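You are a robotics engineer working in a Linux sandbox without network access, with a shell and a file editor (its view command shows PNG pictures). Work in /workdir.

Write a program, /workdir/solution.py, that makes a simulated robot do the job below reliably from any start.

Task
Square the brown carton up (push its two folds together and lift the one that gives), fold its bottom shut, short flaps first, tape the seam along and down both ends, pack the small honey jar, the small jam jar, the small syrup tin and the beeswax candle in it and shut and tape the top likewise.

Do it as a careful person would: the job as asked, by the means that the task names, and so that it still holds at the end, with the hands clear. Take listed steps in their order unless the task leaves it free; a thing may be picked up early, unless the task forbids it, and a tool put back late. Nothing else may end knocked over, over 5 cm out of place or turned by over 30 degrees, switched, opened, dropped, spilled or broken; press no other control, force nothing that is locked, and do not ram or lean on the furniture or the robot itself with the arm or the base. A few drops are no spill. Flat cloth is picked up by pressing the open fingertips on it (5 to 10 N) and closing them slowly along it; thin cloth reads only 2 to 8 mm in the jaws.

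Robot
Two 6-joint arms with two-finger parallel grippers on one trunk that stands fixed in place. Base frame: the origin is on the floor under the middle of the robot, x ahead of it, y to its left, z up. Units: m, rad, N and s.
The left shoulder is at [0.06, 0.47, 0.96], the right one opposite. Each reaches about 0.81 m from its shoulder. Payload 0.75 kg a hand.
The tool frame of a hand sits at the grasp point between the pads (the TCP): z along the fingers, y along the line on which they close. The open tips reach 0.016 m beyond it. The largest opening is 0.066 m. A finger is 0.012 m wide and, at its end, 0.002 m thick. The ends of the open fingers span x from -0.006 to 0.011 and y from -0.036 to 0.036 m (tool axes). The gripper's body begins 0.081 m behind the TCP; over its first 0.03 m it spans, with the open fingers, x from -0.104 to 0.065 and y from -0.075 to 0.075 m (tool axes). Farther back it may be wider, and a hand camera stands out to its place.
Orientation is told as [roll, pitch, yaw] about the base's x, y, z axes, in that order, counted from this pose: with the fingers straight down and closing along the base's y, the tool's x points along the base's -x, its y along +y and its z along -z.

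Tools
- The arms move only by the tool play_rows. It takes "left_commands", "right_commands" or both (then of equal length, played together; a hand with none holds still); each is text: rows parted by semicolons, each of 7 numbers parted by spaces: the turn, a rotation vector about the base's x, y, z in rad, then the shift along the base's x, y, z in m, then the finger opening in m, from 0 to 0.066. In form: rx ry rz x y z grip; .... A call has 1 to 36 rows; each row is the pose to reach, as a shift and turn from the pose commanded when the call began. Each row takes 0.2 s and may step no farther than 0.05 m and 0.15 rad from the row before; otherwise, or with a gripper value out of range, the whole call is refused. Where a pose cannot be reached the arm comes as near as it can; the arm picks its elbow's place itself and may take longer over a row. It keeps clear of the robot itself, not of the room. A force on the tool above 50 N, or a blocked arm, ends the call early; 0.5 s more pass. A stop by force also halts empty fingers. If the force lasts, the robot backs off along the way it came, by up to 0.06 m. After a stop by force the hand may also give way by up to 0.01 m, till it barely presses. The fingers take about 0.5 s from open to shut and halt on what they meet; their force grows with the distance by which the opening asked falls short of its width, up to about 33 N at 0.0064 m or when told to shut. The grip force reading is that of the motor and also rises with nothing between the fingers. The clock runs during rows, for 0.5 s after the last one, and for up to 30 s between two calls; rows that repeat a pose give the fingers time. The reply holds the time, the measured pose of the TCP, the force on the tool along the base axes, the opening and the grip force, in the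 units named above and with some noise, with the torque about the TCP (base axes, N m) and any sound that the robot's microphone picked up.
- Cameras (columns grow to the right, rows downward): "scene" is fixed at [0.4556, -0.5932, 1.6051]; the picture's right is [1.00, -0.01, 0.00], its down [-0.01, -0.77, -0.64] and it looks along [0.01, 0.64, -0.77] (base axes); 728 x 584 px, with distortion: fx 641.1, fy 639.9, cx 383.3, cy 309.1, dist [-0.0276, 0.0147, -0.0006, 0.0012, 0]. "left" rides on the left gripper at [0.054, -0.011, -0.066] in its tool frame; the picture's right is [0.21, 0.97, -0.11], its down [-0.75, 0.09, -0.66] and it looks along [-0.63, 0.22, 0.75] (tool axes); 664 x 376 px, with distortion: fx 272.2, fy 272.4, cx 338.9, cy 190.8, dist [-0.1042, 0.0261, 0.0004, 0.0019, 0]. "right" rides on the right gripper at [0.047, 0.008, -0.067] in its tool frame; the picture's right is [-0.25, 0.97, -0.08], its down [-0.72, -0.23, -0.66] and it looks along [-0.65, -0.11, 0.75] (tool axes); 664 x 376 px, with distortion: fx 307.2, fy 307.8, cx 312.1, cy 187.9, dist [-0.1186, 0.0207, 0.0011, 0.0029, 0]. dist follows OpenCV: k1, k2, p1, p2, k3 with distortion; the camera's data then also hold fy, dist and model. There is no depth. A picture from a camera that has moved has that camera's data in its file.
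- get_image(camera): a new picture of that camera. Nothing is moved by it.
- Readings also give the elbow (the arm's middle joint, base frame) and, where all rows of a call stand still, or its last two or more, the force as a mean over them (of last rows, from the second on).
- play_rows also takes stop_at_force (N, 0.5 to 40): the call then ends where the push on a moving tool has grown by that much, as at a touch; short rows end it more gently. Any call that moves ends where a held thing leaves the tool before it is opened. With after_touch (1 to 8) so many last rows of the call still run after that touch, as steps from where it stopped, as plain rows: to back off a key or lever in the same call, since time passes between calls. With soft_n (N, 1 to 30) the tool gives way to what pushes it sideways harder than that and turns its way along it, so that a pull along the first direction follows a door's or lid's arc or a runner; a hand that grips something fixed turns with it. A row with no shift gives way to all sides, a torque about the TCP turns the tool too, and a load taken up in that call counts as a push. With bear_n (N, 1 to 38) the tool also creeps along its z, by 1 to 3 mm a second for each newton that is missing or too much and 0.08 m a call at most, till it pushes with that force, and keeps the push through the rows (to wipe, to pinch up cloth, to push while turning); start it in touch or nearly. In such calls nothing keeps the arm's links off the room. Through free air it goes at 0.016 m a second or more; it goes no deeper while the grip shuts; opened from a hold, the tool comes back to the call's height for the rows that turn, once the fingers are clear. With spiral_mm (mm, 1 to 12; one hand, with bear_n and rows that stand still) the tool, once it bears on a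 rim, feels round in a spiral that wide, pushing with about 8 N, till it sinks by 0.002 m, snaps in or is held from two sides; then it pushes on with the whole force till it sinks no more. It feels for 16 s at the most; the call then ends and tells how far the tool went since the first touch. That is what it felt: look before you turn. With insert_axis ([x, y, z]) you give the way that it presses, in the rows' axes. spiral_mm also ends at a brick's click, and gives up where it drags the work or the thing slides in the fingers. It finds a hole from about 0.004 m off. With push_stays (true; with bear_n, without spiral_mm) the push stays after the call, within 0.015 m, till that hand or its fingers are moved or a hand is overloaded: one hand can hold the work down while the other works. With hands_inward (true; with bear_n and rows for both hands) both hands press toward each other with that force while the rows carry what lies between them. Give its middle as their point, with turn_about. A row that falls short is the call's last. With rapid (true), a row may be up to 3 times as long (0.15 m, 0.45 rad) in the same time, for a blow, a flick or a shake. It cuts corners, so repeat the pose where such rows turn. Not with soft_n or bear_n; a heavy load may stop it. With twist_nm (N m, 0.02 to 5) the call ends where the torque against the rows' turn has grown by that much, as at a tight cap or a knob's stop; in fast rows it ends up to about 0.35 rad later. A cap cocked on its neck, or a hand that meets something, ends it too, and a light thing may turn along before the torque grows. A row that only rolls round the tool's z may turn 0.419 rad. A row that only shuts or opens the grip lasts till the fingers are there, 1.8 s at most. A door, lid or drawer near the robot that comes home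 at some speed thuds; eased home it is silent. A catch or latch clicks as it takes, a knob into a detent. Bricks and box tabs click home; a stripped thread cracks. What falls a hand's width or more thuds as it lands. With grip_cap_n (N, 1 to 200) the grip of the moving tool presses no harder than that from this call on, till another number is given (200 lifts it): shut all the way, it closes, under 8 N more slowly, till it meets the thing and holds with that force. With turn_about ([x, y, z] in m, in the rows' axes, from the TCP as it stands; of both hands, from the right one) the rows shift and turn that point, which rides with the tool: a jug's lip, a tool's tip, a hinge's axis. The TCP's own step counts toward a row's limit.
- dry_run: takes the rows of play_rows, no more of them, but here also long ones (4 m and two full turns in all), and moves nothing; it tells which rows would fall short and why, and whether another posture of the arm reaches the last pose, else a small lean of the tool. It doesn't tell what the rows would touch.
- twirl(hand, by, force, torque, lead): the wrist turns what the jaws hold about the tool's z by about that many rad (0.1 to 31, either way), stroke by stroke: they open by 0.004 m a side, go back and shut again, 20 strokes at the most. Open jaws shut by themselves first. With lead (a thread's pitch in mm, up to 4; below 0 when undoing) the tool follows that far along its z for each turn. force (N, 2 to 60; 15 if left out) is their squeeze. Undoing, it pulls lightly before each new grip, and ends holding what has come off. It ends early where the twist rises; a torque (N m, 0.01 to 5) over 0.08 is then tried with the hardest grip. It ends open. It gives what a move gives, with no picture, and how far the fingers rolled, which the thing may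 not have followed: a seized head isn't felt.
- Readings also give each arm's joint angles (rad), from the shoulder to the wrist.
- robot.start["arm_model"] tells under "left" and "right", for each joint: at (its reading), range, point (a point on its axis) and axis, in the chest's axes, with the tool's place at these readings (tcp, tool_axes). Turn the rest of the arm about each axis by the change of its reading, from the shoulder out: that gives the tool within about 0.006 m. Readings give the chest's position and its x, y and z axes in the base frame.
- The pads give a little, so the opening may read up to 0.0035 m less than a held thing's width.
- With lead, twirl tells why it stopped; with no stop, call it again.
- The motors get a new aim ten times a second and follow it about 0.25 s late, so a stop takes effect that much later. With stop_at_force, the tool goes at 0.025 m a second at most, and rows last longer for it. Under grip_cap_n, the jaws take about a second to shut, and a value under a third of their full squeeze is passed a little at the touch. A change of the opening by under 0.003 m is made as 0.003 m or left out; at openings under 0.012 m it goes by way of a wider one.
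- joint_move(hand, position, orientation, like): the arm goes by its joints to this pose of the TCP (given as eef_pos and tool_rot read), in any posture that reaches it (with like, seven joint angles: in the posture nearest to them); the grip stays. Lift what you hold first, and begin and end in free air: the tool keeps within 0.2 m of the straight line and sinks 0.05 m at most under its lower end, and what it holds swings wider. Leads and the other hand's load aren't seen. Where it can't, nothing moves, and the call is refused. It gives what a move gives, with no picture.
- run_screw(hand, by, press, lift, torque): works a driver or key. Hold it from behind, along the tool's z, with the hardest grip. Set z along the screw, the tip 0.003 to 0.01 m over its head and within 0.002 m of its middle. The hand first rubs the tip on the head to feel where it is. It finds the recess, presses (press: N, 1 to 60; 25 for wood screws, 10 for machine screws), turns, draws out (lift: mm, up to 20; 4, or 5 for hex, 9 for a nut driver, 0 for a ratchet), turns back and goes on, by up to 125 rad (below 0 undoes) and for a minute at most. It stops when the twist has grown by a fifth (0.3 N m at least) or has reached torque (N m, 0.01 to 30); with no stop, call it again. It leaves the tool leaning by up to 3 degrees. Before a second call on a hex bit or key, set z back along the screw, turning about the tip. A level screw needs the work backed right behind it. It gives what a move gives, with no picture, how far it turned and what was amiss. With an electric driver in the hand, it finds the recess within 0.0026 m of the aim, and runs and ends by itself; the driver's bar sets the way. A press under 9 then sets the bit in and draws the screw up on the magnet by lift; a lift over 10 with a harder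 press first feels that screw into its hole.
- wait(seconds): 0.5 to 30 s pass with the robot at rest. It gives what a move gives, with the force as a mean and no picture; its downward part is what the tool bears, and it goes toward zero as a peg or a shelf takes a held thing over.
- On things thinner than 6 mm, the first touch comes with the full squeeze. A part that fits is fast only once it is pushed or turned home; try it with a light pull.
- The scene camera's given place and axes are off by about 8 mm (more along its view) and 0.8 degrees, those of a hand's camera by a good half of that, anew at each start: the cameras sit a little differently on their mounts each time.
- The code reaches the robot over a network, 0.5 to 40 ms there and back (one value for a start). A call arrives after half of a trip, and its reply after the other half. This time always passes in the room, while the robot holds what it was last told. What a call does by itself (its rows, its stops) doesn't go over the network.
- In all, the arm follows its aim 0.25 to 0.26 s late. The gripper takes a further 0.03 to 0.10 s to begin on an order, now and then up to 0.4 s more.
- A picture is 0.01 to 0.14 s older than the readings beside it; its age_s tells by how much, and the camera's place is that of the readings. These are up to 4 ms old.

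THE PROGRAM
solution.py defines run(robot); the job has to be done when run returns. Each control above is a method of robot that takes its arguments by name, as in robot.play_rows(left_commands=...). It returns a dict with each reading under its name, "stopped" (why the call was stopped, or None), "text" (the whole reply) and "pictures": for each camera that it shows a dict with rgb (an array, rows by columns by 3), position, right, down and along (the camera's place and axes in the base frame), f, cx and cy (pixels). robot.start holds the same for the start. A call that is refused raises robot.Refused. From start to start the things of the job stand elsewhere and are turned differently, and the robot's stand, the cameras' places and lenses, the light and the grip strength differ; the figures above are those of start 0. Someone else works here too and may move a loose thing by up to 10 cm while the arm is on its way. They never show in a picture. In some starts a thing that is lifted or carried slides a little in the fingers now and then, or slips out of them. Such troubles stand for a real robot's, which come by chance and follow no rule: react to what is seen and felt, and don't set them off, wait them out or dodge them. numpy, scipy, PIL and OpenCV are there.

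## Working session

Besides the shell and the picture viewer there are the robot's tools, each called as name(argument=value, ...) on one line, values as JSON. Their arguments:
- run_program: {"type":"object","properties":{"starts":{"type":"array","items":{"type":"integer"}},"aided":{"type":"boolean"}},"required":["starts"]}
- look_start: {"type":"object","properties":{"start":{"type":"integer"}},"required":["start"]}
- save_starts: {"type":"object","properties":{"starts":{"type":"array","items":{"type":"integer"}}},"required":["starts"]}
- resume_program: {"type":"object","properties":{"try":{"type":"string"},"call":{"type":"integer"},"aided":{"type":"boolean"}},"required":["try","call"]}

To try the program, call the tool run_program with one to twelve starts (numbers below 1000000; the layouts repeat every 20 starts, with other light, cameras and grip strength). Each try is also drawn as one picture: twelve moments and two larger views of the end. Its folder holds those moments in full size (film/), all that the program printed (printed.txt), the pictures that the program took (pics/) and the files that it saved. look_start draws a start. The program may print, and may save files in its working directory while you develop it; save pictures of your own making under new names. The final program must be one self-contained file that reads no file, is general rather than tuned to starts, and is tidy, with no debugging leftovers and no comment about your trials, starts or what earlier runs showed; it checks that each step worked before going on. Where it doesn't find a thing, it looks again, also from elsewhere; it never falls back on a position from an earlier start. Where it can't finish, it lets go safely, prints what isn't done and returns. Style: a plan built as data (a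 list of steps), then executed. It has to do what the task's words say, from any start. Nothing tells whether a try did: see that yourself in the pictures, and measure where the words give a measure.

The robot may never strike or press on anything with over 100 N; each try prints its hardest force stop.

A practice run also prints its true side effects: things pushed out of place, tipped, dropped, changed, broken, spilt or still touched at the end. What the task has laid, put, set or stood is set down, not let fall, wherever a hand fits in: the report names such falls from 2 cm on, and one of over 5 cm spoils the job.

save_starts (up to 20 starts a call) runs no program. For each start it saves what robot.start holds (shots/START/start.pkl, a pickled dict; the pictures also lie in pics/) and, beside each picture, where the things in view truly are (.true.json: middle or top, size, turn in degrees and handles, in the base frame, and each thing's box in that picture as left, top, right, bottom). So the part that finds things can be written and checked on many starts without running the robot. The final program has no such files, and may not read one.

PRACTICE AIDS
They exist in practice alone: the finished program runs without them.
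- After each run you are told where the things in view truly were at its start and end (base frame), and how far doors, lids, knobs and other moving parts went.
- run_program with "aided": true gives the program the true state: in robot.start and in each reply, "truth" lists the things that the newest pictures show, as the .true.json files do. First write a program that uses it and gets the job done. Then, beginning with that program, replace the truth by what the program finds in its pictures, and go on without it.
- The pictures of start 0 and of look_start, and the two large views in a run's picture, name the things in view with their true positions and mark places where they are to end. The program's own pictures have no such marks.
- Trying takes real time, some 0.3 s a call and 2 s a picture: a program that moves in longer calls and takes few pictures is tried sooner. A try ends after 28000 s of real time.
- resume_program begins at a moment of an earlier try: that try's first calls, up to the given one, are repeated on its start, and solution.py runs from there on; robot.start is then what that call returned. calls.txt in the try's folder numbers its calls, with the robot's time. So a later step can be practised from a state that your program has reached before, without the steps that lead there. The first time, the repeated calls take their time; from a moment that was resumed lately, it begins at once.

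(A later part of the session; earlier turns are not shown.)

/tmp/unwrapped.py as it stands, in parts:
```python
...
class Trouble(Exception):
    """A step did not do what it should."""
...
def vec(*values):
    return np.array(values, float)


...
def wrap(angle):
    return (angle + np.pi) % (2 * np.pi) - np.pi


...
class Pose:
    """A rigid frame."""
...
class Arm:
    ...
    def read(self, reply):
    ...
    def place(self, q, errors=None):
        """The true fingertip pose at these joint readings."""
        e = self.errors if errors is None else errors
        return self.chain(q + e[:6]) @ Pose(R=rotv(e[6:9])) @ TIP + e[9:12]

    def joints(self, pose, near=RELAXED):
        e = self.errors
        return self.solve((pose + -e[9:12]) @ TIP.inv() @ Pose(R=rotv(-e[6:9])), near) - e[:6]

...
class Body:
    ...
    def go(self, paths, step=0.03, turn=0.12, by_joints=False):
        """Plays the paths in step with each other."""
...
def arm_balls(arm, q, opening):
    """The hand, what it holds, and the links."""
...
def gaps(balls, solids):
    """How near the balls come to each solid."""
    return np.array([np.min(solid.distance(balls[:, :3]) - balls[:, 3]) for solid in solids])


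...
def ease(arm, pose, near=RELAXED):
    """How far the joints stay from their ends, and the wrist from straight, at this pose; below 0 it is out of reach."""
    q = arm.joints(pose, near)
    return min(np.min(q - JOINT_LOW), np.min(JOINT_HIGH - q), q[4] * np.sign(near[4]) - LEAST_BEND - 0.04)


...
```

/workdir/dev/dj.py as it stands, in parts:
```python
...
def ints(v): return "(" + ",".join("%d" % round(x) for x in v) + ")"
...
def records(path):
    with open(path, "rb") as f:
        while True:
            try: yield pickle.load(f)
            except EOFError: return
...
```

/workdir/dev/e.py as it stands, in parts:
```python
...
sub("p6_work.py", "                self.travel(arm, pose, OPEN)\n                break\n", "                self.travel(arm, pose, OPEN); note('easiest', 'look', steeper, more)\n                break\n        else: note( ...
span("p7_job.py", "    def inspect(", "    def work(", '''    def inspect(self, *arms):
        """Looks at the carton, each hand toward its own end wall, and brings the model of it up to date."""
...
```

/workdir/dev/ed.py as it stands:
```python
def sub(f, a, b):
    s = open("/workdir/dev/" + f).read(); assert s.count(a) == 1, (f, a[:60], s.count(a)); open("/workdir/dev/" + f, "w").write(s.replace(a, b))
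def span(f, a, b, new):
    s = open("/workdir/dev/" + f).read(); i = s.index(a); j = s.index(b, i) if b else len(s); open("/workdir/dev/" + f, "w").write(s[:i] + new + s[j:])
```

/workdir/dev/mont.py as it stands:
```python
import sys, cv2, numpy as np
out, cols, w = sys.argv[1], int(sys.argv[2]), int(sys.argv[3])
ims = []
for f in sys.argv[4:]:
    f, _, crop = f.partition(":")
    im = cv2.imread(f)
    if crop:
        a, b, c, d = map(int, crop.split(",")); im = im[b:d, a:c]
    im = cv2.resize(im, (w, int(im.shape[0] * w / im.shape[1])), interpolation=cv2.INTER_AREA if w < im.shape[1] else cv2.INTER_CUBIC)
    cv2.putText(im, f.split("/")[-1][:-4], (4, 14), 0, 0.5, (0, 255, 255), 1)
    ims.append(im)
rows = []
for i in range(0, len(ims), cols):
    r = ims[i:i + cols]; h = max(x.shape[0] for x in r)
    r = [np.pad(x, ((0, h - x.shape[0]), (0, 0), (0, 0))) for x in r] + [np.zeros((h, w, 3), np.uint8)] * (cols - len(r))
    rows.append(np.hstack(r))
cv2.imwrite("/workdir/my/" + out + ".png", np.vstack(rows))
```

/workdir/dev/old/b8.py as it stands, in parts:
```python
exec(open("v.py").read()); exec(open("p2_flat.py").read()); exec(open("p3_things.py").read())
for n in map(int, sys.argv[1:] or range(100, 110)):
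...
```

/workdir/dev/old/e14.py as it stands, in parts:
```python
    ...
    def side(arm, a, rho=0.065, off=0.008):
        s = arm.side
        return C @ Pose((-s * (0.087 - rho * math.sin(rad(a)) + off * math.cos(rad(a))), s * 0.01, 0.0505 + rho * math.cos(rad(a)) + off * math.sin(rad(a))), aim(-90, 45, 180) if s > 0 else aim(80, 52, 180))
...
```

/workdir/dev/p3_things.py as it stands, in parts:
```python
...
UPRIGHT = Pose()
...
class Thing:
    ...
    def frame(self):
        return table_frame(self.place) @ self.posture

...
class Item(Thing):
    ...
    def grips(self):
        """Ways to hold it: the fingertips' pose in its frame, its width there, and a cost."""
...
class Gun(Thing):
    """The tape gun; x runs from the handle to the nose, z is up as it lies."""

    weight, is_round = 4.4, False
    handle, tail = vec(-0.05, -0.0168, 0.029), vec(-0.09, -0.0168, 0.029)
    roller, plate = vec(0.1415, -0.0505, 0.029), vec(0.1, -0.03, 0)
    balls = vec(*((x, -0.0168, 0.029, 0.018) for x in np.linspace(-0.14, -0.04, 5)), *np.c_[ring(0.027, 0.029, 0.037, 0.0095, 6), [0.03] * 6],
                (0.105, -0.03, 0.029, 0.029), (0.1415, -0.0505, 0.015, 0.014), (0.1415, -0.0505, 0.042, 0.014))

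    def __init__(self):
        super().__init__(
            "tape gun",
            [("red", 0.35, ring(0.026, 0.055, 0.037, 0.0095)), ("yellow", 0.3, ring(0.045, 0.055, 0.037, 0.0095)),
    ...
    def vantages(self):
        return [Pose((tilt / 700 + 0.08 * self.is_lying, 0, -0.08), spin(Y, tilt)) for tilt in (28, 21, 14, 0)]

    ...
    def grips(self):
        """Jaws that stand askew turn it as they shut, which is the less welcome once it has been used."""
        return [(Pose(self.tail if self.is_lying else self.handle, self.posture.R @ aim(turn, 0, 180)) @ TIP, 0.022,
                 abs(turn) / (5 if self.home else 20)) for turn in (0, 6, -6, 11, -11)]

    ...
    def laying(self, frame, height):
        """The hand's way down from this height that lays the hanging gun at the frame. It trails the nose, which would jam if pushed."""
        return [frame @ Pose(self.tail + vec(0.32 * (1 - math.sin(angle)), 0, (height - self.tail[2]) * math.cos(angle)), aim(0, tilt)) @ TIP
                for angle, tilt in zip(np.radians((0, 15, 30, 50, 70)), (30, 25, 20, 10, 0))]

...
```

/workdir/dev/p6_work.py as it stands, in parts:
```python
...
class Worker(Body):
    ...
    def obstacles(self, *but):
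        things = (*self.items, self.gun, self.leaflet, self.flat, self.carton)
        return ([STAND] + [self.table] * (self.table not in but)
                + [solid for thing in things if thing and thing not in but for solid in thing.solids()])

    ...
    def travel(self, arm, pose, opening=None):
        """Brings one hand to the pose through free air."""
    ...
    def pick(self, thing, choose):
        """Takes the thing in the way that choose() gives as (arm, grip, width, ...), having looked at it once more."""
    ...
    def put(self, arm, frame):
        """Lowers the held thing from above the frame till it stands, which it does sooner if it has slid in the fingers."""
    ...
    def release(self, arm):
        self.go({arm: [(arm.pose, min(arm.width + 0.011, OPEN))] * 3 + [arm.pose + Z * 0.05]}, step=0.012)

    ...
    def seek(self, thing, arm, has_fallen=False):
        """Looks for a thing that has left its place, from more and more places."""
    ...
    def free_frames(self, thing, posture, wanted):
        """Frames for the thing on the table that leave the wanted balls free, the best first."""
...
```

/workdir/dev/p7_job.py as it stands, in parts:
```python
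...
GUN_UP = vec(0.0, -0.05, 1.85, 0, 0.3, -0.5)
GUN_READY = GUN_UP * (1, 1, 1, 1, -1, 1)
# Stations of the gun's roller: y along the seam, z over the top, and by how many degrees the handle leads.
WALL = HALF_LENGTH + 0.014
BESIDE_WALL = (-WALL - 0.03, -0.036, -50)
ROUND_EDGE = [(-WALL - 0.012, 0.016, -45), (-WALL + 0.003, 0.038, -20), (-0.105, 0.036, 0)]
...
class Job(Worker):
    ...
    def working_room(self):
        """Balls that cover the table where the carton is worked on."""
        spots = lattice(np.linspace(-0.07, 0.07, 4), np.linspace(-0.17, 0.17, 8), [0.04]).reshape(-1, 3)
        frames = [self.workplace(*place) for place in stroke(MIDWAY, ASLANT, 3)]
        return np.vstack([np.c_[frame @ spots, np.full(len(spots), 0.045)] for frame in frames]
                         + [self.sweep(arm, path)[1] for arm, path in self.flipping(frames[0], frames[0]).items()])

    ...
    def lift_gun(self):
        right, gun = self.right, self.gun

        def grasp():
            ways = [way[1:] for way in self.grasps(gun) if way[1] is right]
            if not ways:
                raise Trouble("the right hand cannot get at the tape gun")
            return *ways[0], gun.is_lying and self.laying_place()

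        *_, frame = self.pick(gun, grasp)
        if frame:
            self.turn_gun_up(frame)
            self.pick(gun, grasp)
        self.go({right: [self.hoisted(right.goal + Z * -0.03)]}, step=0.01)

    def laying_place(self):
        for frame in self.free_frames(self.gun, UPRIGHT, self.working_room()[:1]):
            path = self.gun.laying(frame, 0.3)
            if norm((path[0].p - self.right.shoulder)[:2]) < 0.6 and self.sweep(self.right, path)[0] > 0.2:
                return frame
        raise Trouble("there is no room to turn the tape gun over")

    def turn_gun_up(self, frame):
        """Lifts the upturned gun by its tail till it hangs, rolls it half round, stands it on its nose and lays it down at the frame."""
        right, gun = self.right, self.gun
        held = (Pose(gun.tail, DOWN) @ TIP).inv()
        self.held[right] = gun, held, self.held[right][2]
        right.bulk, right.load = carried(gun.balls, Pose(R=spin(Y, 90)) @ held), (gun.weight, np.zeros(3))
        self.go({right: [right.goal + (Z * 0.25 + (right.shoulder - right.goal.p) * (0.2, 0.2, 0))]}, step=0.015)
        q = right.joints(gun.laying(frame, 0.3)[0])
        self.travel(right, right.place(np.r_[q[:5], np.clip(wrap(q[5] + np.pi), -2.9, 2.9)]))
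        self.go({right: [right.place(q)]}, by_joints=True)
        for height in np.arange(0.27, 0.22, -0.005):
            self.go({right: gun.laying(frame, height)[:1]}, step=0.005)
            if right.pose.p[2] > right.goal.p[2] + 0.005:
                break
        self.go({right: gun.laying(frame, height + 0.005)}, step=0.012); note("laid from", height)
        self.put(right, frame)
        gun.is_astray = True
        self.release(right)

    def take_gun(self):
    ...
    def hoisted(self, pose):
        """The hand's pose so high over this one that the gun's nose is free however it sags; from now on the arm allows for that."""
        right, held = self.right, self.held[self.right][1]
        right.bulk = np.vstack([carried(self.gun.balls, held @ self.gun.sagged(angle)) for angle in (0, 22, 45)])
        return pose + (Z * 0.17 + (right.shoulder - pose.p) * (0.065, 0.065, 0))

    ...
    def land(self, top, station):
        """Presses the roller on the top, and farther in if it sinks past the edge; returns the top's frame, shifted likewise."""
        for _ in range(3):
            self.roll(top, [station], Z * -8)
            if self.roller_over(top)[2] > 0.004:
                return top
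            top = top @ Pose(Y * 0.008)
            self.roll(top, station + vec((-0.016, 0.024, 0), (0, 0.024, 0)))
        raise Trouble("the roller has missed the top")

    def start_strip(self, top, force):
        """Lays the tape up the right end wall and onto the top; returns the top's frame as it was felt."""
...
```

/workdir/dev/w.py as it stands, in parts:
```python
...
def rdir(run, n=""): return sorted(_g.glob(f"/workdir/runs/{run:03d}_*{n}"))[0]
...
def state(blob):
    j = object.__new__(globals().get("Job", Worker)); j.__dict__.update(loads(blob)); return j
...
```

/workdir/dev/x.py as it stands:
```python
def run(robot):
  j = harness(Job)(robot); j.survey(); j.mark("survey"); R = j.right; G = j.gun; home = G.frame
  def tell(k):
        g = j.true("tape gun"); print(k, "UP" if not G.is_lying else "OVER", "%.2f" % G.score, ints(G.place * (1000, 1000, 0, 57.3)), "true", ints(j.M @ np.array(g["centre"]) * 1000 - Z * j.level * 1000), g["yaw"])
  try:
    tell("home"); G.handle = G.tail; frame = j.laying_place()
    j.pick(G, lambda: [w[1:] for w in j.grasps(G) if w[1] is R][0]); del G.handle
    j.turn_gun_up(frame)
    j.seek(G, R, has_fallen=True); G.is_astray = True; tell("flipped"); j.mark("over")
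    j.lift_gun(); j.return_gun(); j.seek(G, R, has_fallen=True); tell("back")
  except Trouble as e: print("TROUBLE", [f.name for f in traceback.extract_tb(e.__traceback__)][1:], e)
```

run_program(starts=[12,1], aided=true)

```text
start 12: the program ran to its end; ended at 144 s after 93 calls; force stops 0; side effects: none; picture: runs/151_start12/film.png
truly, at the start (base frame, m): brown carton middle [0.47, -0.013, 0.735], turned -87.0 degrees; small honey jar middle [0.598, 0.182, 0.767], turned -10.0 degrees; brown carton inside top [0.426, -0.016, 0.822], turned -87.0 degrees; small jam jar middle [0.678, -0.378, 0.764], turned 4.0 degrees; small syrup tin middle [0.472, -0.345, 0.769], turned -77.0 degrees; beeswax candle middle [0.684, 0.157, 0.763], turned -61.0 degrees; brown carton left bottom flap middle [0.378, 0.016, 0.742], turned to 0.0 degrees (shut 90.0, open 0.0); brown carton left wall middle [0.468, 0.022, 0.742], turned to 2.0 degrees (shut 90.0, open 0.0); brown carton front bottom flap middle [0.377, -0.019, 0.735], turned to 0.0 degrees (shut 90.0, open 0.0); brown carton left top flap middle [0.558, 0.027, 0.742], turned to 0.0 degrees (shut 90.0, open 0.0); brown carton front top flap middle [0.564, -0.008, 0.735], turned to 0.0 degrees (shut 90.0, open 0.0); brown carton back bottom flap middle [0.387, -0.189, 0.745], turned to 0.0 degrees (shut 90.0, open 0.0); brown carton back wall middle [0.48, -0.183, 0.745], turned to 178.0 degrees (shut 90.0, open 0.0); brown carton back top flap middle [0.574, -0.177, 0.745], turned to 0.0 degrees (shut 90.0, open 0.0)
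truly, at the end (base frame, m): brown carton middle [0.47, -0.013, 0.735], turned -87.0 degrees; small honey jar middle [0.598, 0.182, 0.767], turned -10.0 degrees; brown carton inside top [0.426, -0.016, 0.822], turned -87.0 degrees; small jam jar middle [0.678, -0.378, 0.764], turned 4.0 degrees; small syrup tin middle [0.472, -0.345, 0.769], turned -77.0 degrees; beeswax candle middle [0.684, 0.157, 0.763], turned -61.0 degrees; red tape gun middle [0.569, -0.534, 0.761], turned 85.0 degrees; brown carton back top flap middle [0.574, -0.177, 0.745], turned to 0.4 degrees (shut 90.0, open 0.0); apple middle [0.585, -0.837, 0.732], turned 93.0 degrees; brown carton back wall middle [0.48, -0.183, 0.745], turned to 178.0 degrees (shut 90.0, open 0.0); brown carton back bottom flap middle [0.387, -0.189, 0.745], turned to 0.0 degrees (shut 90.0, open 0.0); apple middle [0.676, -0.85, 0.735], turned 91.0 degrees; apple middle [0.757, -0.841, 0.728], turned 27.0 degrees; apple middle [0.576, -0.937, 0.735], turned 161.0 degrees; apple middle [0.659, -0.929, 0.728], turned 21.0 degrees
truly, parts that move: brown carton left bottom flap turns from 90 (shut) to 0 (open) degrees: 0 at the start, 0 to 0 on the way, 0 at the end; brown carton left wall turns from 90 (shut) to 0 (open) degrees: 2 at the start, 2 to 2 on the way, 2 at the end; brown carton front bottom flap turns from 90 (shut) to 0 (open) degrees: 0 at the start, 0 to 0 on the way, 0 at the end; brown carton left top flap turns from 90 (shut) to 0 (open) degrees: 0 at the start, 0 to 0 on the way, 0 at the end; brown carton front top flap turns from 90 (shut) to 0 (open) degrees: 0 at the start, 0 to 0 on the way, 0 at the end; brown carton back bottom flap turns from 90 (shut) to 0 (open) degrees: 0 at the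 start, 0 to 0 on the way, 0 at the end; brown carton back wall turns from 90 (shut) to 0 (open) degrees: 178 at the start, 178 to 178 on the way, 178 at the end; brown carton back top flap turns from 90 (shut) to 0 (open) degrees: 0 at the start, 0 to 0.4 on the way, 0.4 at the end
home UP 0.90 (598,-525,0,55) true (598,-524,28) 54.0
flipped OVER 1.00 (565,-533,0,83) true (566,-534,27) 85.0
TROUBLE ['lift_gun', 'pick', 'pick', 'grasp'] the right hand cannot get at the tape gun

start 1: the program ran to its end; ended at 188 s after 116 calls; force stops 1, the hardest at 54 N; side effects: gift tape gun is still touched; picture: runs/151_start1/film.png
truly, at the start (base frame, m): brown carton middle [0.487, 0.015, 0.733], turned -91.0 degrees; small honey jar middle [0.301, -0.303, 0.765], turned -161.0 degrees; brown carton inside top [0.443, 0.015, 0.819], turned -91.0 degrees; small jam jar middle [0.469, 0.223, 0.762], turned 89.0 degrees; small syrup tin middle [0.363, 0.241, 0.766], turned 18.0 degrees; beeswax candle middle [0.487, -0.315, 0.76], turned 67.0 degrees; brown carton left bottom flap middle [0.398, 0.051, 0.74], turned to 0.0 degrees (shut 90.0, open 0.0); brown carton front bottom flap middle [0.394, 0.016, 0.733], turned to 0.0 degrees (shut 90.0, open 0.0); brown carton left wall middle [0.488, 0.05, 0.74], turned to 2.0 degrees (shut 90.0, open 0.0); brown carton back bottom flap middle [0.391, -0.154, 0.742], turned to 0.0 degrees (shut 90.0, open 0.0); brown carton back wall middle [0.485, -0.155, 0.742], turned to 178.0 degrees (shut 90.0, open 0.0); brown carton left top flap middle [0.578, 0.049, 0.74], turned to 0.0 degrees (shut 90.0, open 0.0); brown carton front top flap middle [0.581, 0.014, 0.733], turned to 0.0 degrees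 (shut 90.0, open 0.0)
truly, at the end (base frame, m): brown carton middle [0.487, 0.015, 0.733], turned -91.0 degrees; brown carton inside top [0.443, 0.015, 0.819], turned -91.0 degrees; small jam jar middle [0.469, 0.223, 0.762], turned 89.0 degrees; small syrup tin middle [0.363, 0.241, 0.766], turned 18.0 degrees; beeswax candle middle [0.487, -0.315, 0.76], turned 67.0 degrees; red tape gun middle [0.264, -0.47, 0.77], turned 148.0 degrees; apple middle [0.482, -0.81, 0.729], turned 94.0 degrees; brown carton back bottom flap middle [0.391, -0.154, 0.742], turned to 0.0 degrees (shut 90.0, open 0.0); apple middle [0.574, -0.817, 0.732], turned 92.0 degrees; brown carton back wall middle [0.485, -0.155, 0.742], turned to 178.0 degrees (shut 90.0, open 0.0); apple middle [0.475, -0.907, 0.732], turned 163.0 degrees; apple middle [0.656, -0.808, 0.725], turned 28.0 degrees; apple middle [0.56, -0.898, 0.725], turned 22.0 degrees
truly, parts that move: brown carton left bottom flap turns from 90 (shut) to 0 (open) degrees: 0 at the start, 0 to 0 on the way, 0 at the end; brown carton front bottom flap turns from 90 (shut) to 0 (open) degrees: 0 at the start, 0 to 0 on the way, 0 at the end; brown carton left wall turns from 90 (shut) to 0 (open) degrees: 2 at the start, 2 to 2 on the way, 2 at the end; brown carton back bottom flap turns from 90 (shut) to 0 (open) degrees: 0 at the start, 0 to 0 on the way, 0 at the end; brown carton back wall turns from 90 (shut) to 0 (open) degrees: 178 at the start, 178 to 178 on the way, 178 at the end; brown carton left top flap turns from 90 (shut) to 0 (open) degrees: 0 at the start, 0 to 0 on the way, 0 at the end; brown carton front top flap turns from 90 (shut) to 0 (open) degrees: 0 at the start, 0 to 0 on the way, 0 at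 the end; brown carton right bottom flap turns from 90 (shut) to 0 (open) degrees: -0 at the start, -0 to -0 on the way, -0 at the end
home UP 0.91 (515,-491,0,333) true (517,-491,28) -28.0
flipped OVER 1.00 (407,-552,0,330) true (408,-552,26) -27.0
TROUBLE ['lift_gun', 'turn_gun_up', 'put', 'settle', 'go', 'play', 'take', 'take', 'take'] the move was stopped in row 1 (right hand): the force on the tool passed its limit at 54 N (the readings are from after the stop); the commanded pose is now the measured one
```

```bash
cd /workdir/dev; grep -h "again\|put\|laid\|MARK" ../runs/151_*/notes.txt | tr '\n' ';'; cat > t7.py <<'E'
exec(open("/workdir/dev/w.py").read())
def note(*a): pass
j=state(list(records(rdir(151,"12")+"/marks.pkl"))[-1]["state"]); G=j.gun; R=j.right
for g,w,c in G.grips():
    p=G.frame@g; print(ints(p.p*1000),p.R[:,2],R.joints(p),ease(R,p),ints(gaps(arm_balls(R,R.joints(p),.044),j.obstacles(G,j.table))*1000))
E
python3 t7.py; python3 mont.py a 4 450 $(ls ../runs/151_start12/pics/*_right.png | tail -1) $(ls ../runs/151_start1/pics/*_right.png | tail -1) $(ls ../runs/151_start12/pics/*_scene.png | tail -1)
```

```text
MARK survey call 58 t=66.0;again 2 True ta0.85/0(2,1,1);laid from 0.245;put tape gun (1,1,18);again 3 False ta0.42/0(-4,-33,0);again 4 True ta0.64/0(-4,-1,-2);again 4 True ta1.00/0(1,0,-3);MARK over call 93 t=142.9;again 2 True ta0.64/0(-5,-2,-1);laid from 0.21999999999999997;MARK survey call 58 t=66.7;again 2 True ta0.87/0(2,1,1);laid from 0.25;put tape gun (3,-3,14);again 3 True ta0.88/0(0,-1,2);again 4 True ta1.00/0(-1,1,-2);MARK over call 90 t=140.8;again 2 True ta0.71/0(73,115,10);(538,-618,746) [ 0. -0. -1.] [-0.307  0.783  1.384  0.009  0.965  1.312] 0.41672175199868433 (278,706,707,192,190,191,206,696,263,263)
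(538,-618,746) [ 0. -0. -1.] [-0.307  0.783  1.384  0.009  0.965  1.208] 0.41670823357337716 (278,706,707,194,193,189,204,697,260,262)
(539,-618,746) [ 0. -0. -1.] [-0.307  0.783  1.384  0.01   0.965  1.416] 0.4167668542721604 (278,707,708,189,188,193,209,696,261,264)
(538,-618,746) [ 0. -0. -1.] [-0.307  0.783  1.384  0.008  0.965  1.121] 0.4167212129273298 (278,707,708,197,195,188,203,698,257,262)
(539,-618,746) [ 0. -0. -1.] [-0.308  0.783  1.384  0.011  0.965  1.503] 0.4168282173657959 (278,708,709,188,186,195,212,696,259,266)
```

View /workdir/my/a.png

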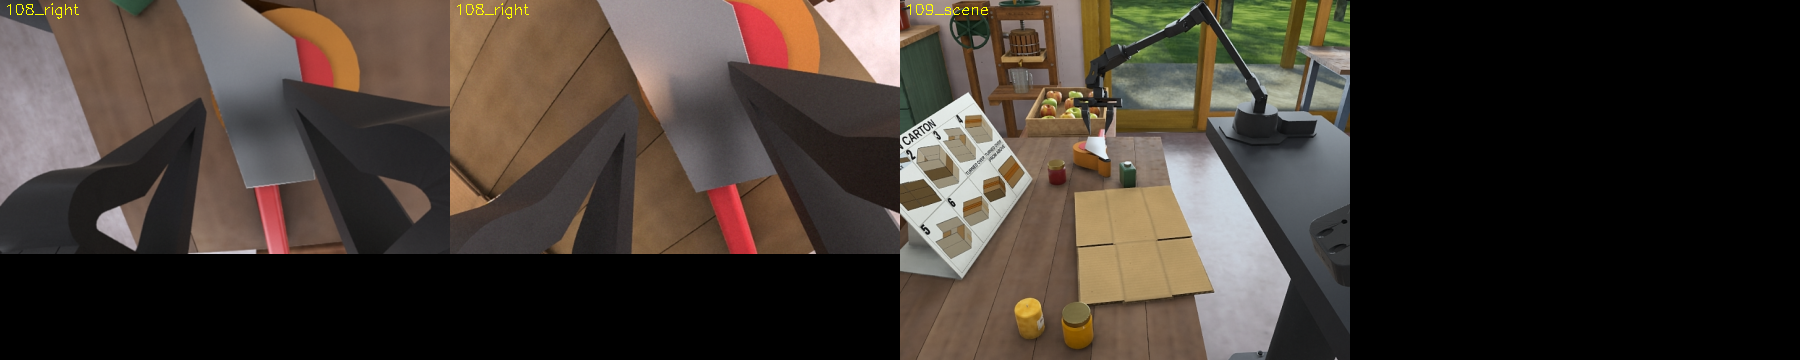

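```bash
cd /workdir/dev; cat > e1.py <<'E'
from ed import *
sub("p3_things.py","Pose((tilt / 700 + 0.08 * self.is_lying, 0, -0.08), spin","Pose(vec(tilt / 700, 0, -0.08) * (1 + self.is_lying), spin")
sub("p3_things.py","vec(-0.09, -0.0168, 0.029)","vec(-0.105, -0.0168, 0.029)")
sub("p7_job.py","""        q = right.joints(gun.laying(frame, 0.3)[0])
        self.travel(right, right.place(np.r_[q[:5], np.clip(wrap(q[5] + np.pi), -2.9, 2.9)]))
        self.go({right: [right.place(q)]}, by_joints=True)
        for height in np.arange(0.27, 0.22, -0.005):""","""        self.travel(right, right.place(GUN_DANGLING))
        self.travel(right, gun.laying(frame, 0.31)[0])
        for height in np.arange(0.285, 0.24, -0.005):""")
sub("p7_job.py","path = self.gun.laying(frame, 0.3)","path = self.gun.laying(frame, 0.31)")
sub("p7_job.py","""GUN_READY = GUN_UP * (1, 1, 1, 1, -1, 1)
""","""GUN_READY = GUN_UP * (1, 1, 1, 1, -1, 1)
# The posture in which a gun that is held by its tail swings through to the fingers' other side.
GUN_DANGLING = vec(0.0, -0.5, 2.2, 0, 0.3, 2.9)
""")
E
PYTHONPATH=. python3 e1.py; ./mkx x.py
```

```text
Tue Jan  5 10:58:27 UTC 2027
```

run_program(starts=[12,1,125], aided=true)

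```text
start 12: the program ran to its end; ended at 242 s after 146 calls; force stops 0; side effects: none; picture: runs/152_start12/film.png
truly, at the start (base frame, m): brown carton middle [0.47, -0.013, 0.735], turned -87.0 degrees; small honey jar middle [0.598, 0.182, 0.767], turned -10.0 degrees; brown carton inside top [0.426, -0.016, 0.822], turned -87.0 degrees; small jam jar middle [0.678, -0.378, 0.764], turned 4.0 degrees; small syrup tin middle [0.472, -0.345, 0.769], turned -77.0 degrees; beeswax candle middle [0.684, 0.157, 0.763], turned -61.0 degrees; brown carton left bottom flap middle [0.378, 0.016, 0.742], turned to 0.0 degrees (shut 90.0, open 0.0); brown carton left wall middle [0.468, 0.022, 0.742], turned to 2.0 degrees (shut 90.0, open 0.0); brown carton front bottom flap middle [0.377, -0.019, 0.735], turned to 0.0 degrees (shut 90.0, open 0.0); brown carton left top flap middle [0.558, 0.027, 0.742], turned to 0.0 degrees (shut 90.0, open 0.0); brown carton front top flap middle [0.564, -0.008, 0.735], turned to 0.0 degrees (shut 90.0, open 0.0); brown carton back bottom flap middle [0.387, -0.189, 0.745], turned to 0.0 degrees (shut 90.0, open 0.0); brown carton back wall middle [0.48, -0.183, 0.745], turned to 178.0 degrees (shut 90.0, open 0.0); brown carton back top flap middle [0.574, -0.177, 0.745], turned to 0.0 degrees (shut 90.0, open 0.0)
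truly, at the end (base frame, m): brown carton middle [0.47, -0.013, 0.735], turned -87.0 degrees; small honey jar middle [0.598, 0.182, 0.767], turned -10.0 degrees; brown carton inside top [0.426, -0.016, 0.822], turned -87.0 degrees; small jam jar middle [0.678, -0.378, 0.764], turned 4.0 degrees; small syrup tin middle [0.472, -0.345, 0.769], turned -77.0 degrees; beeswax candle middle [0.684, 0.157, 0.763], turned -61.0 degrees; red tape gun middle [0.596, -0.526, 0.762], turned 55.0 degrees; brown carton back top flap middle [0.574, -0.177, 0.745], turned to -0.0 degrees (shut 90.0, open 0.0); brown carton back wall middle [0.48, -0.183, 0.745], turned to 178.0 degrees (shut 90.0, open 0.0); brown carton back bottom flap middle [0.387, -0.189, 0.745], turned to -0.0 degrees (shut 90.0, open 0.0); apple middle [0.585, -0.837, 0.732], turned 93.0 degrees; apple middle [0.676, -0.85, 0.735], turned 91.0 degrees; carton leaflet middle [0.894, -0.205, 0.866], turned -103.0 degrees
truly, parts that move: brown carton left bottom flap turns from 90 (shut) to 0 (open) degrees: 0 at the start, 0 to 0 on the way, 0 at the end; brown carton left wall turns from 90 (shut) to 0 (open) degrees: 2 at the start, 2 to 2 on the way, 2 at the end; brown carton front bottom flap turns from 90 (shut) to 0 (open) degrees: 0 at the start, 0 to 0 on the way, -0 at the end; brown carton left top flap turns from 90 (shut) to 0 (open) degrees: 0 at the start, 0 to 0 on the way, 0 at the end; brown carton front top flap turns from 90 (shut) to 0 (open) degrees: 0 at the start, 0 to 0 on the way, 0 at the end; brown carton back bottom flap turns from 90 (shut) to 0 (open) degrees: 0 at the start, 0 to 0 on the way, -0 at the end; brown carton back wall turns from 90 (shut) to 0 (open) degrees: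 178 at the start, 178 to 178 on the way, 178 at the end; brown carton back top flap turns from 90 (shut) to 0 (open) degrees: 0 at the start, 0 to 0 on the way, -0 at the end
home UP 0.90 (597,-525,0,55) true (598,-525,28) 54.0
flipped OVER 1.00 (563,-534,0,84) true (564,-535,28) 85.0
back UP 1.00 (592,-528,0,55) true (593,-527,28) 55.0

start 1: the program ran to its end; ended at 215 s after 122 calls; force stops 1, the hardest at 54 N; side effects: gift tape gun is still touched; picture: runs/152_start1/film.png
truly, at the start (base frame, m): brown carton middle [0.487, 0.015, 0.733], turned -91.0 degrees; small honey jar middle [0.301, -0.303, 0.765], turned -161.0 degrees; brown carton inside top [0.443, 0.015, 0.819], turned -91.0 degrees; small jam jar middle [0.469, 0.223, 0.762], turned 89.0 degrees; small syrup tin middle [0.363, 0.241, 0.766], turned 18.0 degrees; beeswax candle middle [0.487, -0.315, 0.76], turned 67.0 degrees; brown carton left bottom flap middle [0.398, 0.051, 0.74], turned to 0.0 degrees (shut 90.0, open 0.0); brown carton front bottom flap middle [0.394, 0.016, 0.733], turned to 0.0 degrees (shut 90.0, open 0.0); brown carton left wall middle [0.488, 0.05, 0.74], turned to 2.0 degrees (shut 90.0, open 0.0); brown carton back bottom flap middle [0.391, -0.154, 0.742], turned to 0.0 degrees (shut 90.0, open 0.0); brown carton back wall middle [0.485, -0.155, 0.742], turned to 178.0 degrees (shut 90.0, open 0.0); brown carton left top flap middle [0.578, 0.049, 0.74], turned to 0.0 degrees (shut 90.0, open 0.0); brown carton front top flap middle [0.581, 0.014, 0.733], turned to 0.0 degrees (shut 90.0, open 0.0)
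truly, at the end (base frame, m): brown carton middle [0.487, 0.015, 0.733], turned -91.0 degrees; brown carton inside top [0.443, 0.015, 0.819], turned -91.0 degrees; small jam jar middle [0.469, 0.223, 0.762], turned 89.0 degrees; small syrup tin middle [0.363, 0.241, 0.766], turned 18.0 degrees; beeswax candle middle [0.487, -0.315, 0.76], turned 67.0 degrees; red tape gun middle [0.432, -0.434, 0.764], turned -25.0 degrees; brown carton back bottom flap middle [0.391, -0.154, 0.742], turned to 0.0 degrees (shut 90.0, open 0.0); brown carton back wall middle [0.485, -0.155, 0.742], turned to 178.0 degrees (shut 90.0, open 0.0); brown carton back top flap middle [0.579, -0.156, 0.742], turned to 0.0 degrees (shut 90.0, open 0.0); brown carton front bottom flap middle [0.394, 0.016, 0.733], turned to 0.0 degrees (shut 90.0, open 0.0); apple middle [0.482, -0.81, 0.729], turned 94.0 degrees
truly, parts that move: brown carton left bottom flap turns from 90 (shut) to 0 (open) degrees: 0 at the start, 0 to 0 on the way, 0 at the end; brown carton front bottom flap turns from 90 (shut) to 0 (open) degrees: 0 at the start, 0 to 0 on the way, 0 at the end; brown carton left wall turns from 90 (shut) to 0 (open) degrees: 2 at the start, 2 to 2 on the way, 2 at the end; brown carton back bottom flap turns from 90 (shut) to 0 (open) degrees: 0 at the start, 0 to 0 on the way, 0 at the end; brown carton back wall turns from 90 (shut) to 0 (open) degrees: 178 at the start, 178 to 178 on the way, 178 at the end; brown carton left top flap turns from 90 (shut) to 0 (open) degrees: 0 at the start, 0 to 0 on the way, 0 at the end; brown carton front top flap turns from 90 (shut) to 0 (open) degrees: 0 at the start, 0 to 0 on the way, 0 at the end; brown carton right bottom flap turns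 from 90 (shut) to 0 (open) degrees: -0 at the start, -0 to -0 on the way, -0 at the end
home UP 0.91 (515,-491,0,333) true (517,-491,28) -28.0
flipped OVER 1.00 (435,-465,0,335) true (439,-462,26) -27.0
TROUBLE ['lift_gun', 'turn_gun_up', 'put', 'go', 'play', 'take', 'take', 'take'] the move was stopped in row 3 (right hand): the force on the tool passed its limit at 54 N (the readings are from after the stop); the commanded pose is now the measured one

start 125: the program ran to its end; ended at 237 s after 130 calls; force stops 0; side effects: none; picture: runs/152_start125/film.png
truly, at the start (base frame, m): brown carton middle [0.454, -0.031, 0.742], turned -104.0 degrees; small honey jar middle [0.495, -0.432, 0.774], turned 9.0 degrees; brown carton inside top [0.411, -0.02, 0.829], turned -104.0 degrees; small jam jar middle [0.394, 0.175, 0.771], turned 138.0 degrees; small syrup tin middle [0.572, 0.195, 0.776], turned -62.0 degrees; beeswax candle middle [0.269, -0.387, 0.77], turned 114.0 degrees; brown carton back bottom flap middle [0.321, -0.173, 0.752], turned to 0.0 degrees (shut 90.0, open 0.0); brown carton left bottom flap middle [0.375, 0.025, 0.749], turned to 0.0 degrees (shut 90.0, open 0.0); brown carton back wall middle [0.412, -0.196, 0.752], turned to 178.0 degrees (shut 90.0, open 0.0); brown carton front bottom flap middle [0.363, -0.008, 0.742], turned to 0.0 degrees (shut 90.0, open 0.0); brown carton left wall middle [0.463, 0.003, 0.749], turned to 2.0 degrees (shut 90.0, open 0.0); brown carton back top flap middle [0.503, -0.219, 0.752], turned to 0.0 degrees (shut 90.0, open 0.0); brown carton left top flap middle [0.55, -0.019, 0.749], turned to 0.0 degrees (shut 90.0, open 0.0); brown carton front top flap middle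 [0.545, -0.054, 0.742], turned to 0.0 degrees (shut 90.0, open 0.0); red tape gun middle [0.395, -0.54, 0.769], turned -36.0 degrees; carton leaflet middle [0.754, -0.194, 0.873], turned -99.0 degrees
truly, at the end (base frame, m): brown carton middle [0.454, -0.031, 0.742], turned -104.0 degrees; small honey jar middle [0.495, -0.432, 0.774], turned 9.0 degrees; small jam jar middle [0.394, 0.175, 0.771], turned 138.0 degrees; small syrup tin middle [0.572, 0.195, 0.776], turned -62.0 degrees; beeswax candle middle [0.269, -0.387, 0.77], turned 114.0 degrees; red tape gun middle [0.397, -0.54, 0.769], turned -35.0 degrees; brown carton back wall middle [0.412, -0.196, 0.752], turned to 178.0 degrees (shut 90.0, open 0.0); brown carton back top flap middle [0.503, -0.219, 0.752], turned to 0.0 degrees (shut 90.0, open 0.0); brown carton back bottom flap middle [0.321, -0.173, 0.752], turned to 0.0 degrees (shut 90.0, open 0.0)
truly, parts that move: brown carton back bottom flap turns from 90 (shut) to 0 (open) degrees: 0 at the start, 0 to 0 on the way, 0 at the end; brown carton left bottom flap turns from 90 (shut) to 0 (open) degrees: 0 at the start, 0 to 0 on the way, 0 at the end; brown carton back wall turns from 90 (shut) to 0 (open) degrees: 178 at the start, 178 to 178 on the way, 178 at the end; brown carton front bottom flap turns from 90 (shut) to 0 (open) degrees: 0 at the start, 0 to 0 on the way, 0 at the end; brown carton left wall turns from 90 (shut) to 0 (open) degrees: 2 at the start, 2 to 2 on the way, 2 at the end; brown carton back top flap turns from 90 (shut) to 0 (open) degrees: 0 at the start, 0 to 0 on the way, 0 at the end; brown carton left top flap turns from 90 (shut) to 0 (open) degrees: 0 at the start, 0 to 0 on the way, 0 at the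 end; brown carton front top flap turns from 90 (shut) to 0 (open) degrees: 0 at the start, 0 to 0 on the way, 0 at the end
home UP 0.94 (395,-537,0,323) true (396,-538,28) -36.0
flipped OVER 0.94 (310,-595,0,293) true (311,-593,26) -66.0
back UP 1.00 (397,-538,0,325) true (398,-538,28) -35.0
```

```bash
cd /workdir/dev; grep -h "put\|laid" ../runs/152_*/notes.txt | tr '\n' ';'; cat > e1.py <<'E'
from ed import *
span("p7_job.py","        *_, frame = self.pick(gun, grasp)","    def laying_place",'''        for _ in range(3):
            frame = self.pick(gun, grasp)[-1]
            if not frame:
                self.go({right: [self.hoisted(right.goal + Z * -0.03)]}, step=0.01)
                return
            self.turn_gun_up(frame)
        raise Trouble("the tape gun stays upturned")

''')
sub("p7_job.py","""        self.put(right, frame)
        gun.is_astray = True
        self.release(right)
""","""        self.put(right, frame + Z * 0.015)
        gun.is_astray = True
        self.release(right)
        self.seek(gun, right, has_fallen=True)
""")
sub("p7_job.py","self.free_frames(self.gun, UPRIGHT, self.working_room()[:1])","self.free_frames(self.gun, UPRIGHT, self.working_room())")
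E
PYTHONPATH=. python3 e1.py; ./mkx x.py
```

```text
laid from 0.24499999999999994;put tape gun (1,0,17);laid from 0.24499999999999994;laid from 0.24499999999999994;put tape gun (2,-3,13);laid from 0.24499999999999994;put tape gun (1,-4,5);put tape gun (-4,-2,-2);laid from 0.285;put tape gun (-2,2,-1);laid from 0.285;put tape gun (-3,1,8);put tape gun (0,1,2);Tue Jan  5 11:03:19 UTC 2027
```

run_program(starts=[1,18], aided=true)

```text
start 1: the program ran to its end; ended at 304 s after 188 calls; force stops 0; side effects: none; picture: runs/153_start1/film.png
truly, at the start (base frame, m): brown carton middle [0.487, 0.015, 0.733], turned -91.0 degrees; small honey jar middle [0.301, -0.303, 0.765], turned -161.0 degrees; brown carton inside top [0.443, 0.015, 0.819], turned -91.0 degrees; small jam jar middle [0.469, 0.223, 0.762], turned 89.0 degrees; small syrup tin middle [0.363, 0.241, 0.766], turned 18.0 degrees; beeswax candle middle [0.487, -0.315, 0.76], turned 67.0 degrees; brown carton left bottom flap middle [0.398, 0.051, 0.74], turned to 0.0 degrees (shut 90.0, open 0.0); brown carton front bottom flap middle [0.394, 0.016, 0.733], turned to 0.0 degrees (shut 90.0, open 0.0); brown carton left wall middle [0.488, 0.05, 0.74], turned to 2.0 degrees (shut 90.0, open 0.0); brown carton back bottom flap middle [0.391, -0.154, 0.742], turned to 0.0 degrees (shut 90.0, open 0.0); brown carton back wall middle [0.485, -0.155, 0.742], turned to 178.0 degrees (shut 90.0, open 0.0); brown carton left top flap middle [0.578, 0.049, 0.74], turned to 0.0 degrees (shut 90.0, open 0.0); brown carton front top flap middle [0.581, 0.014, 0.733], turned to 0.0 degrees (shut 90.0, open 0.0)
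truly, at the end (base frame, m): brown carton middle [0.487, 0.015, 0.733], turned -91.0 degrees; brown carton inside top [0.443, 0.015, 0.819], turned -91.0 degrees; small jam jar middle [0.469, 0.223, 0.762], turned 89.0 degrees; small syrup tin middle [0.363, 0.241, 0.766], turned 18.0 degrees; beeswax candle middle [0.487, -0.315, 0.76], turned 67.0 degrees; red tape gun middle [0.51, -0.494, 0.76], turned -27.0 degrees; brown carton back wall middle [0.485, -0.155, 0.742], turned to 178.0 degrees (shut 90.0, open 0.0); brown carton back bottom flap middle [0.391, -0.154, 0.742], turned to 0.0 degrees (shut 90.0, open 0.0); brown carton back top flap middle [0.579, -0.156, 0.742], turned to 0.0 degrees (shut 90.0, open 0.0); apple middle [0.482, -0.81, 0.729], turned 94.0 degrees; apple middle [0.574, -0.817, 0.732], turned 92.0 degrees
truly, parts that move: brown carton left bottom flap turns from 90 (shut) to 0 (open) degrees: 0 at the start, 0 to 0 on the way, 0 at the end; brown carton front bottom flap turns from 90 (shut) to 0 (open) degrees: 0 at the start, 0 to 0 on the way, 0 at the end; brown carton left wall turns from 90 (shut) to 0 (open) degrees: 2 at the start, 2 to 2 on the way, 2 at the end; brown carton back bottom flap turns from 90 (shut) to 0 (open) degrees: 0 at the start, 0 to 0 on the way, 0 at the end; brown carton back wall turns from 90 (shut) to 0 (open) degrees: 178 at the start, 178 to 178 on the way, 178 at the end; brown carton left top flap turns from 90 (shut) to 0 (open) degrees: 0 at the start, 0 to 0 on the way, 0 at the end; brown carton front top flap turns from 90 (shut) to 0 (open) degrees: 0 at the start, 0 to 0 on the way, 0 at the end; brown carton right bottom flap turns from 90 (shut) to 0 (open) degrees: -0 at the start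, -0 to -0 on the way, -0 at the end
home UP 0.91 (514,-491,0,333) true (517,-491,28) -28.0
flipped OVER 1.00 (433,-464,0,334) true (436,-462,26) -27.0
back UP 1.00 (515,-491,0,331) true (517,-493,28) -27.0

start 18: the program ran to its end; ended at 261 s after 168 calls; force stops 0; side effects: none; picture: runs/153_start18/film.png
truly, at the start (base frame, m): brown carton middle [0.432, 0.033, 0.738], turned -85.0 degrees; small honey jar middle [0.64, 0.285, 0.771], turned -42.0 degrees; brown carton inside top [0.388, 0.029, 0.825], turned -85.0 degrees; small jam jar middle [0.405, -0.379, 0.768], turned -94.0 degrees; small syrup tin middle [0.581, -0.296, 0.772], turned 60.0 degrees; beeswax candle middle [0.412, 0.337, 0.765], turned 126.0 degrees; brown carton back bottom flap middle [0.354, -0.145, 0.748], turned to 0.0 degrees (shut 90.0, open 0.0); brown carton left bottom flap middle [0.339, 0.06, 0.745], turned to 0.0 degrees (shut 90.0, open 0.0); brown carton back wall middle [0.448, -0.136, 0.748], turned to 178.0 degrees (shut 90.0, open 0.0); brown carton front bottom flap middle [0.339, 0.024, 0.738], turned to 0.0 degrees (shut 90.0, open 0.0); brown carton left wall middle [0.429, 0.068, 0.745], turned to 2.0 degrees (shut 90.0, open 0.0); brown carton back top flap middle [0.541, -0.128, 0.748], turned to 0.0 degrees (shut 90.0, open 0.0); brown carton left top flap middle [0.519, 0.076, 0.745], turned to 0.0 degrees (shut 90.0, open 0.0); brown carton front top flap middle [0.526, 0.041, 0.738], turned to 0.0 degrees (shut 90.0, open 0.0)
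truly, at the end (base frame, m): brown carton middle [0.432, 0.033, 0.738], turned -85.0 degrees; small honey jar middle [0.64, 0.285, 0.771], turned -42.0 degrees; brown carton inside top [0.388, 0.029, 0.825], turned -85.0 degrees; small jam jar middle [0.405, -0.379, 0.768], turned -94.0 degrees; small syrup tin middle [0.581, -0.296, 0.772], turned 60.0 degrees; beeswax candle middle [0.412, 0.337, 0.765], turned 126.0 degrees; red tape gun middle [0.569, -0.481, 0.766], turned 48.0 degrees; brown carton back top flap middle [0.541, -0.128, 0.748], turned to 0.0 degrees (shut 90.0, open 0.0); brown carton back wall middle [0.448, -0.136, 0.748], turned to 178.0 degrees (shut 90.0, open 0.0); brown carton back bottom flap middle [0.354, -0.145, 0.748], turned to 0.0 degrees (shut 90.0, open 0.0); apple middle [0.673, -0.79, 0.735], turned 102.0 degrees
truly, parts that move: brown carton back bottom flap turns from 90 (shut) to 0 (open) degrees: 0 at the start, 0 to 0 on the way, 0 at the end; brown carton left bottom flap turns from 90 (shut) to 0 (open) degrees: 0 at the start, 0 to 0 on the way, 0 at the end; brown carton back wall turns from 90 (shut) to 0 (open) degrees: 178 at the start, 178 to 178 on the way, 178 at the end; brown carton front bottom flap turns from 90 (shut) to 0 (open) degrees: 0 at the start, 0 to 0 on the way, 0 at the end; brown carton left wall turns from 90 (shut) to 0 (open) degrees: 2 at the start, 2 to 2 on the way, 2 at the end; brown carton back top flap turns from 90 (shut) to 0 (open) degrees: 0 at the start, 0 to 0 on the way, 0 at the end; brown carton left top flap turns from 90 (shut) to 0 (open) degrees: 0 at the start, 0 to 0 on the way, 0 at the end; brown carton front top flap turns from 90 (shut) to 0 (open) degrees: 0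 at the start, 0 to 0 on the way, 0 at the end
home UP 0.91 (576,-483,0,47) true (577,-482,29) 47.0
flipped OVER 1.00 (503,-531,0,44) true (501,-535,27) 45.0
back UP 1.00 (570,-484,0,48) true (571,-484,29) 48.0
```

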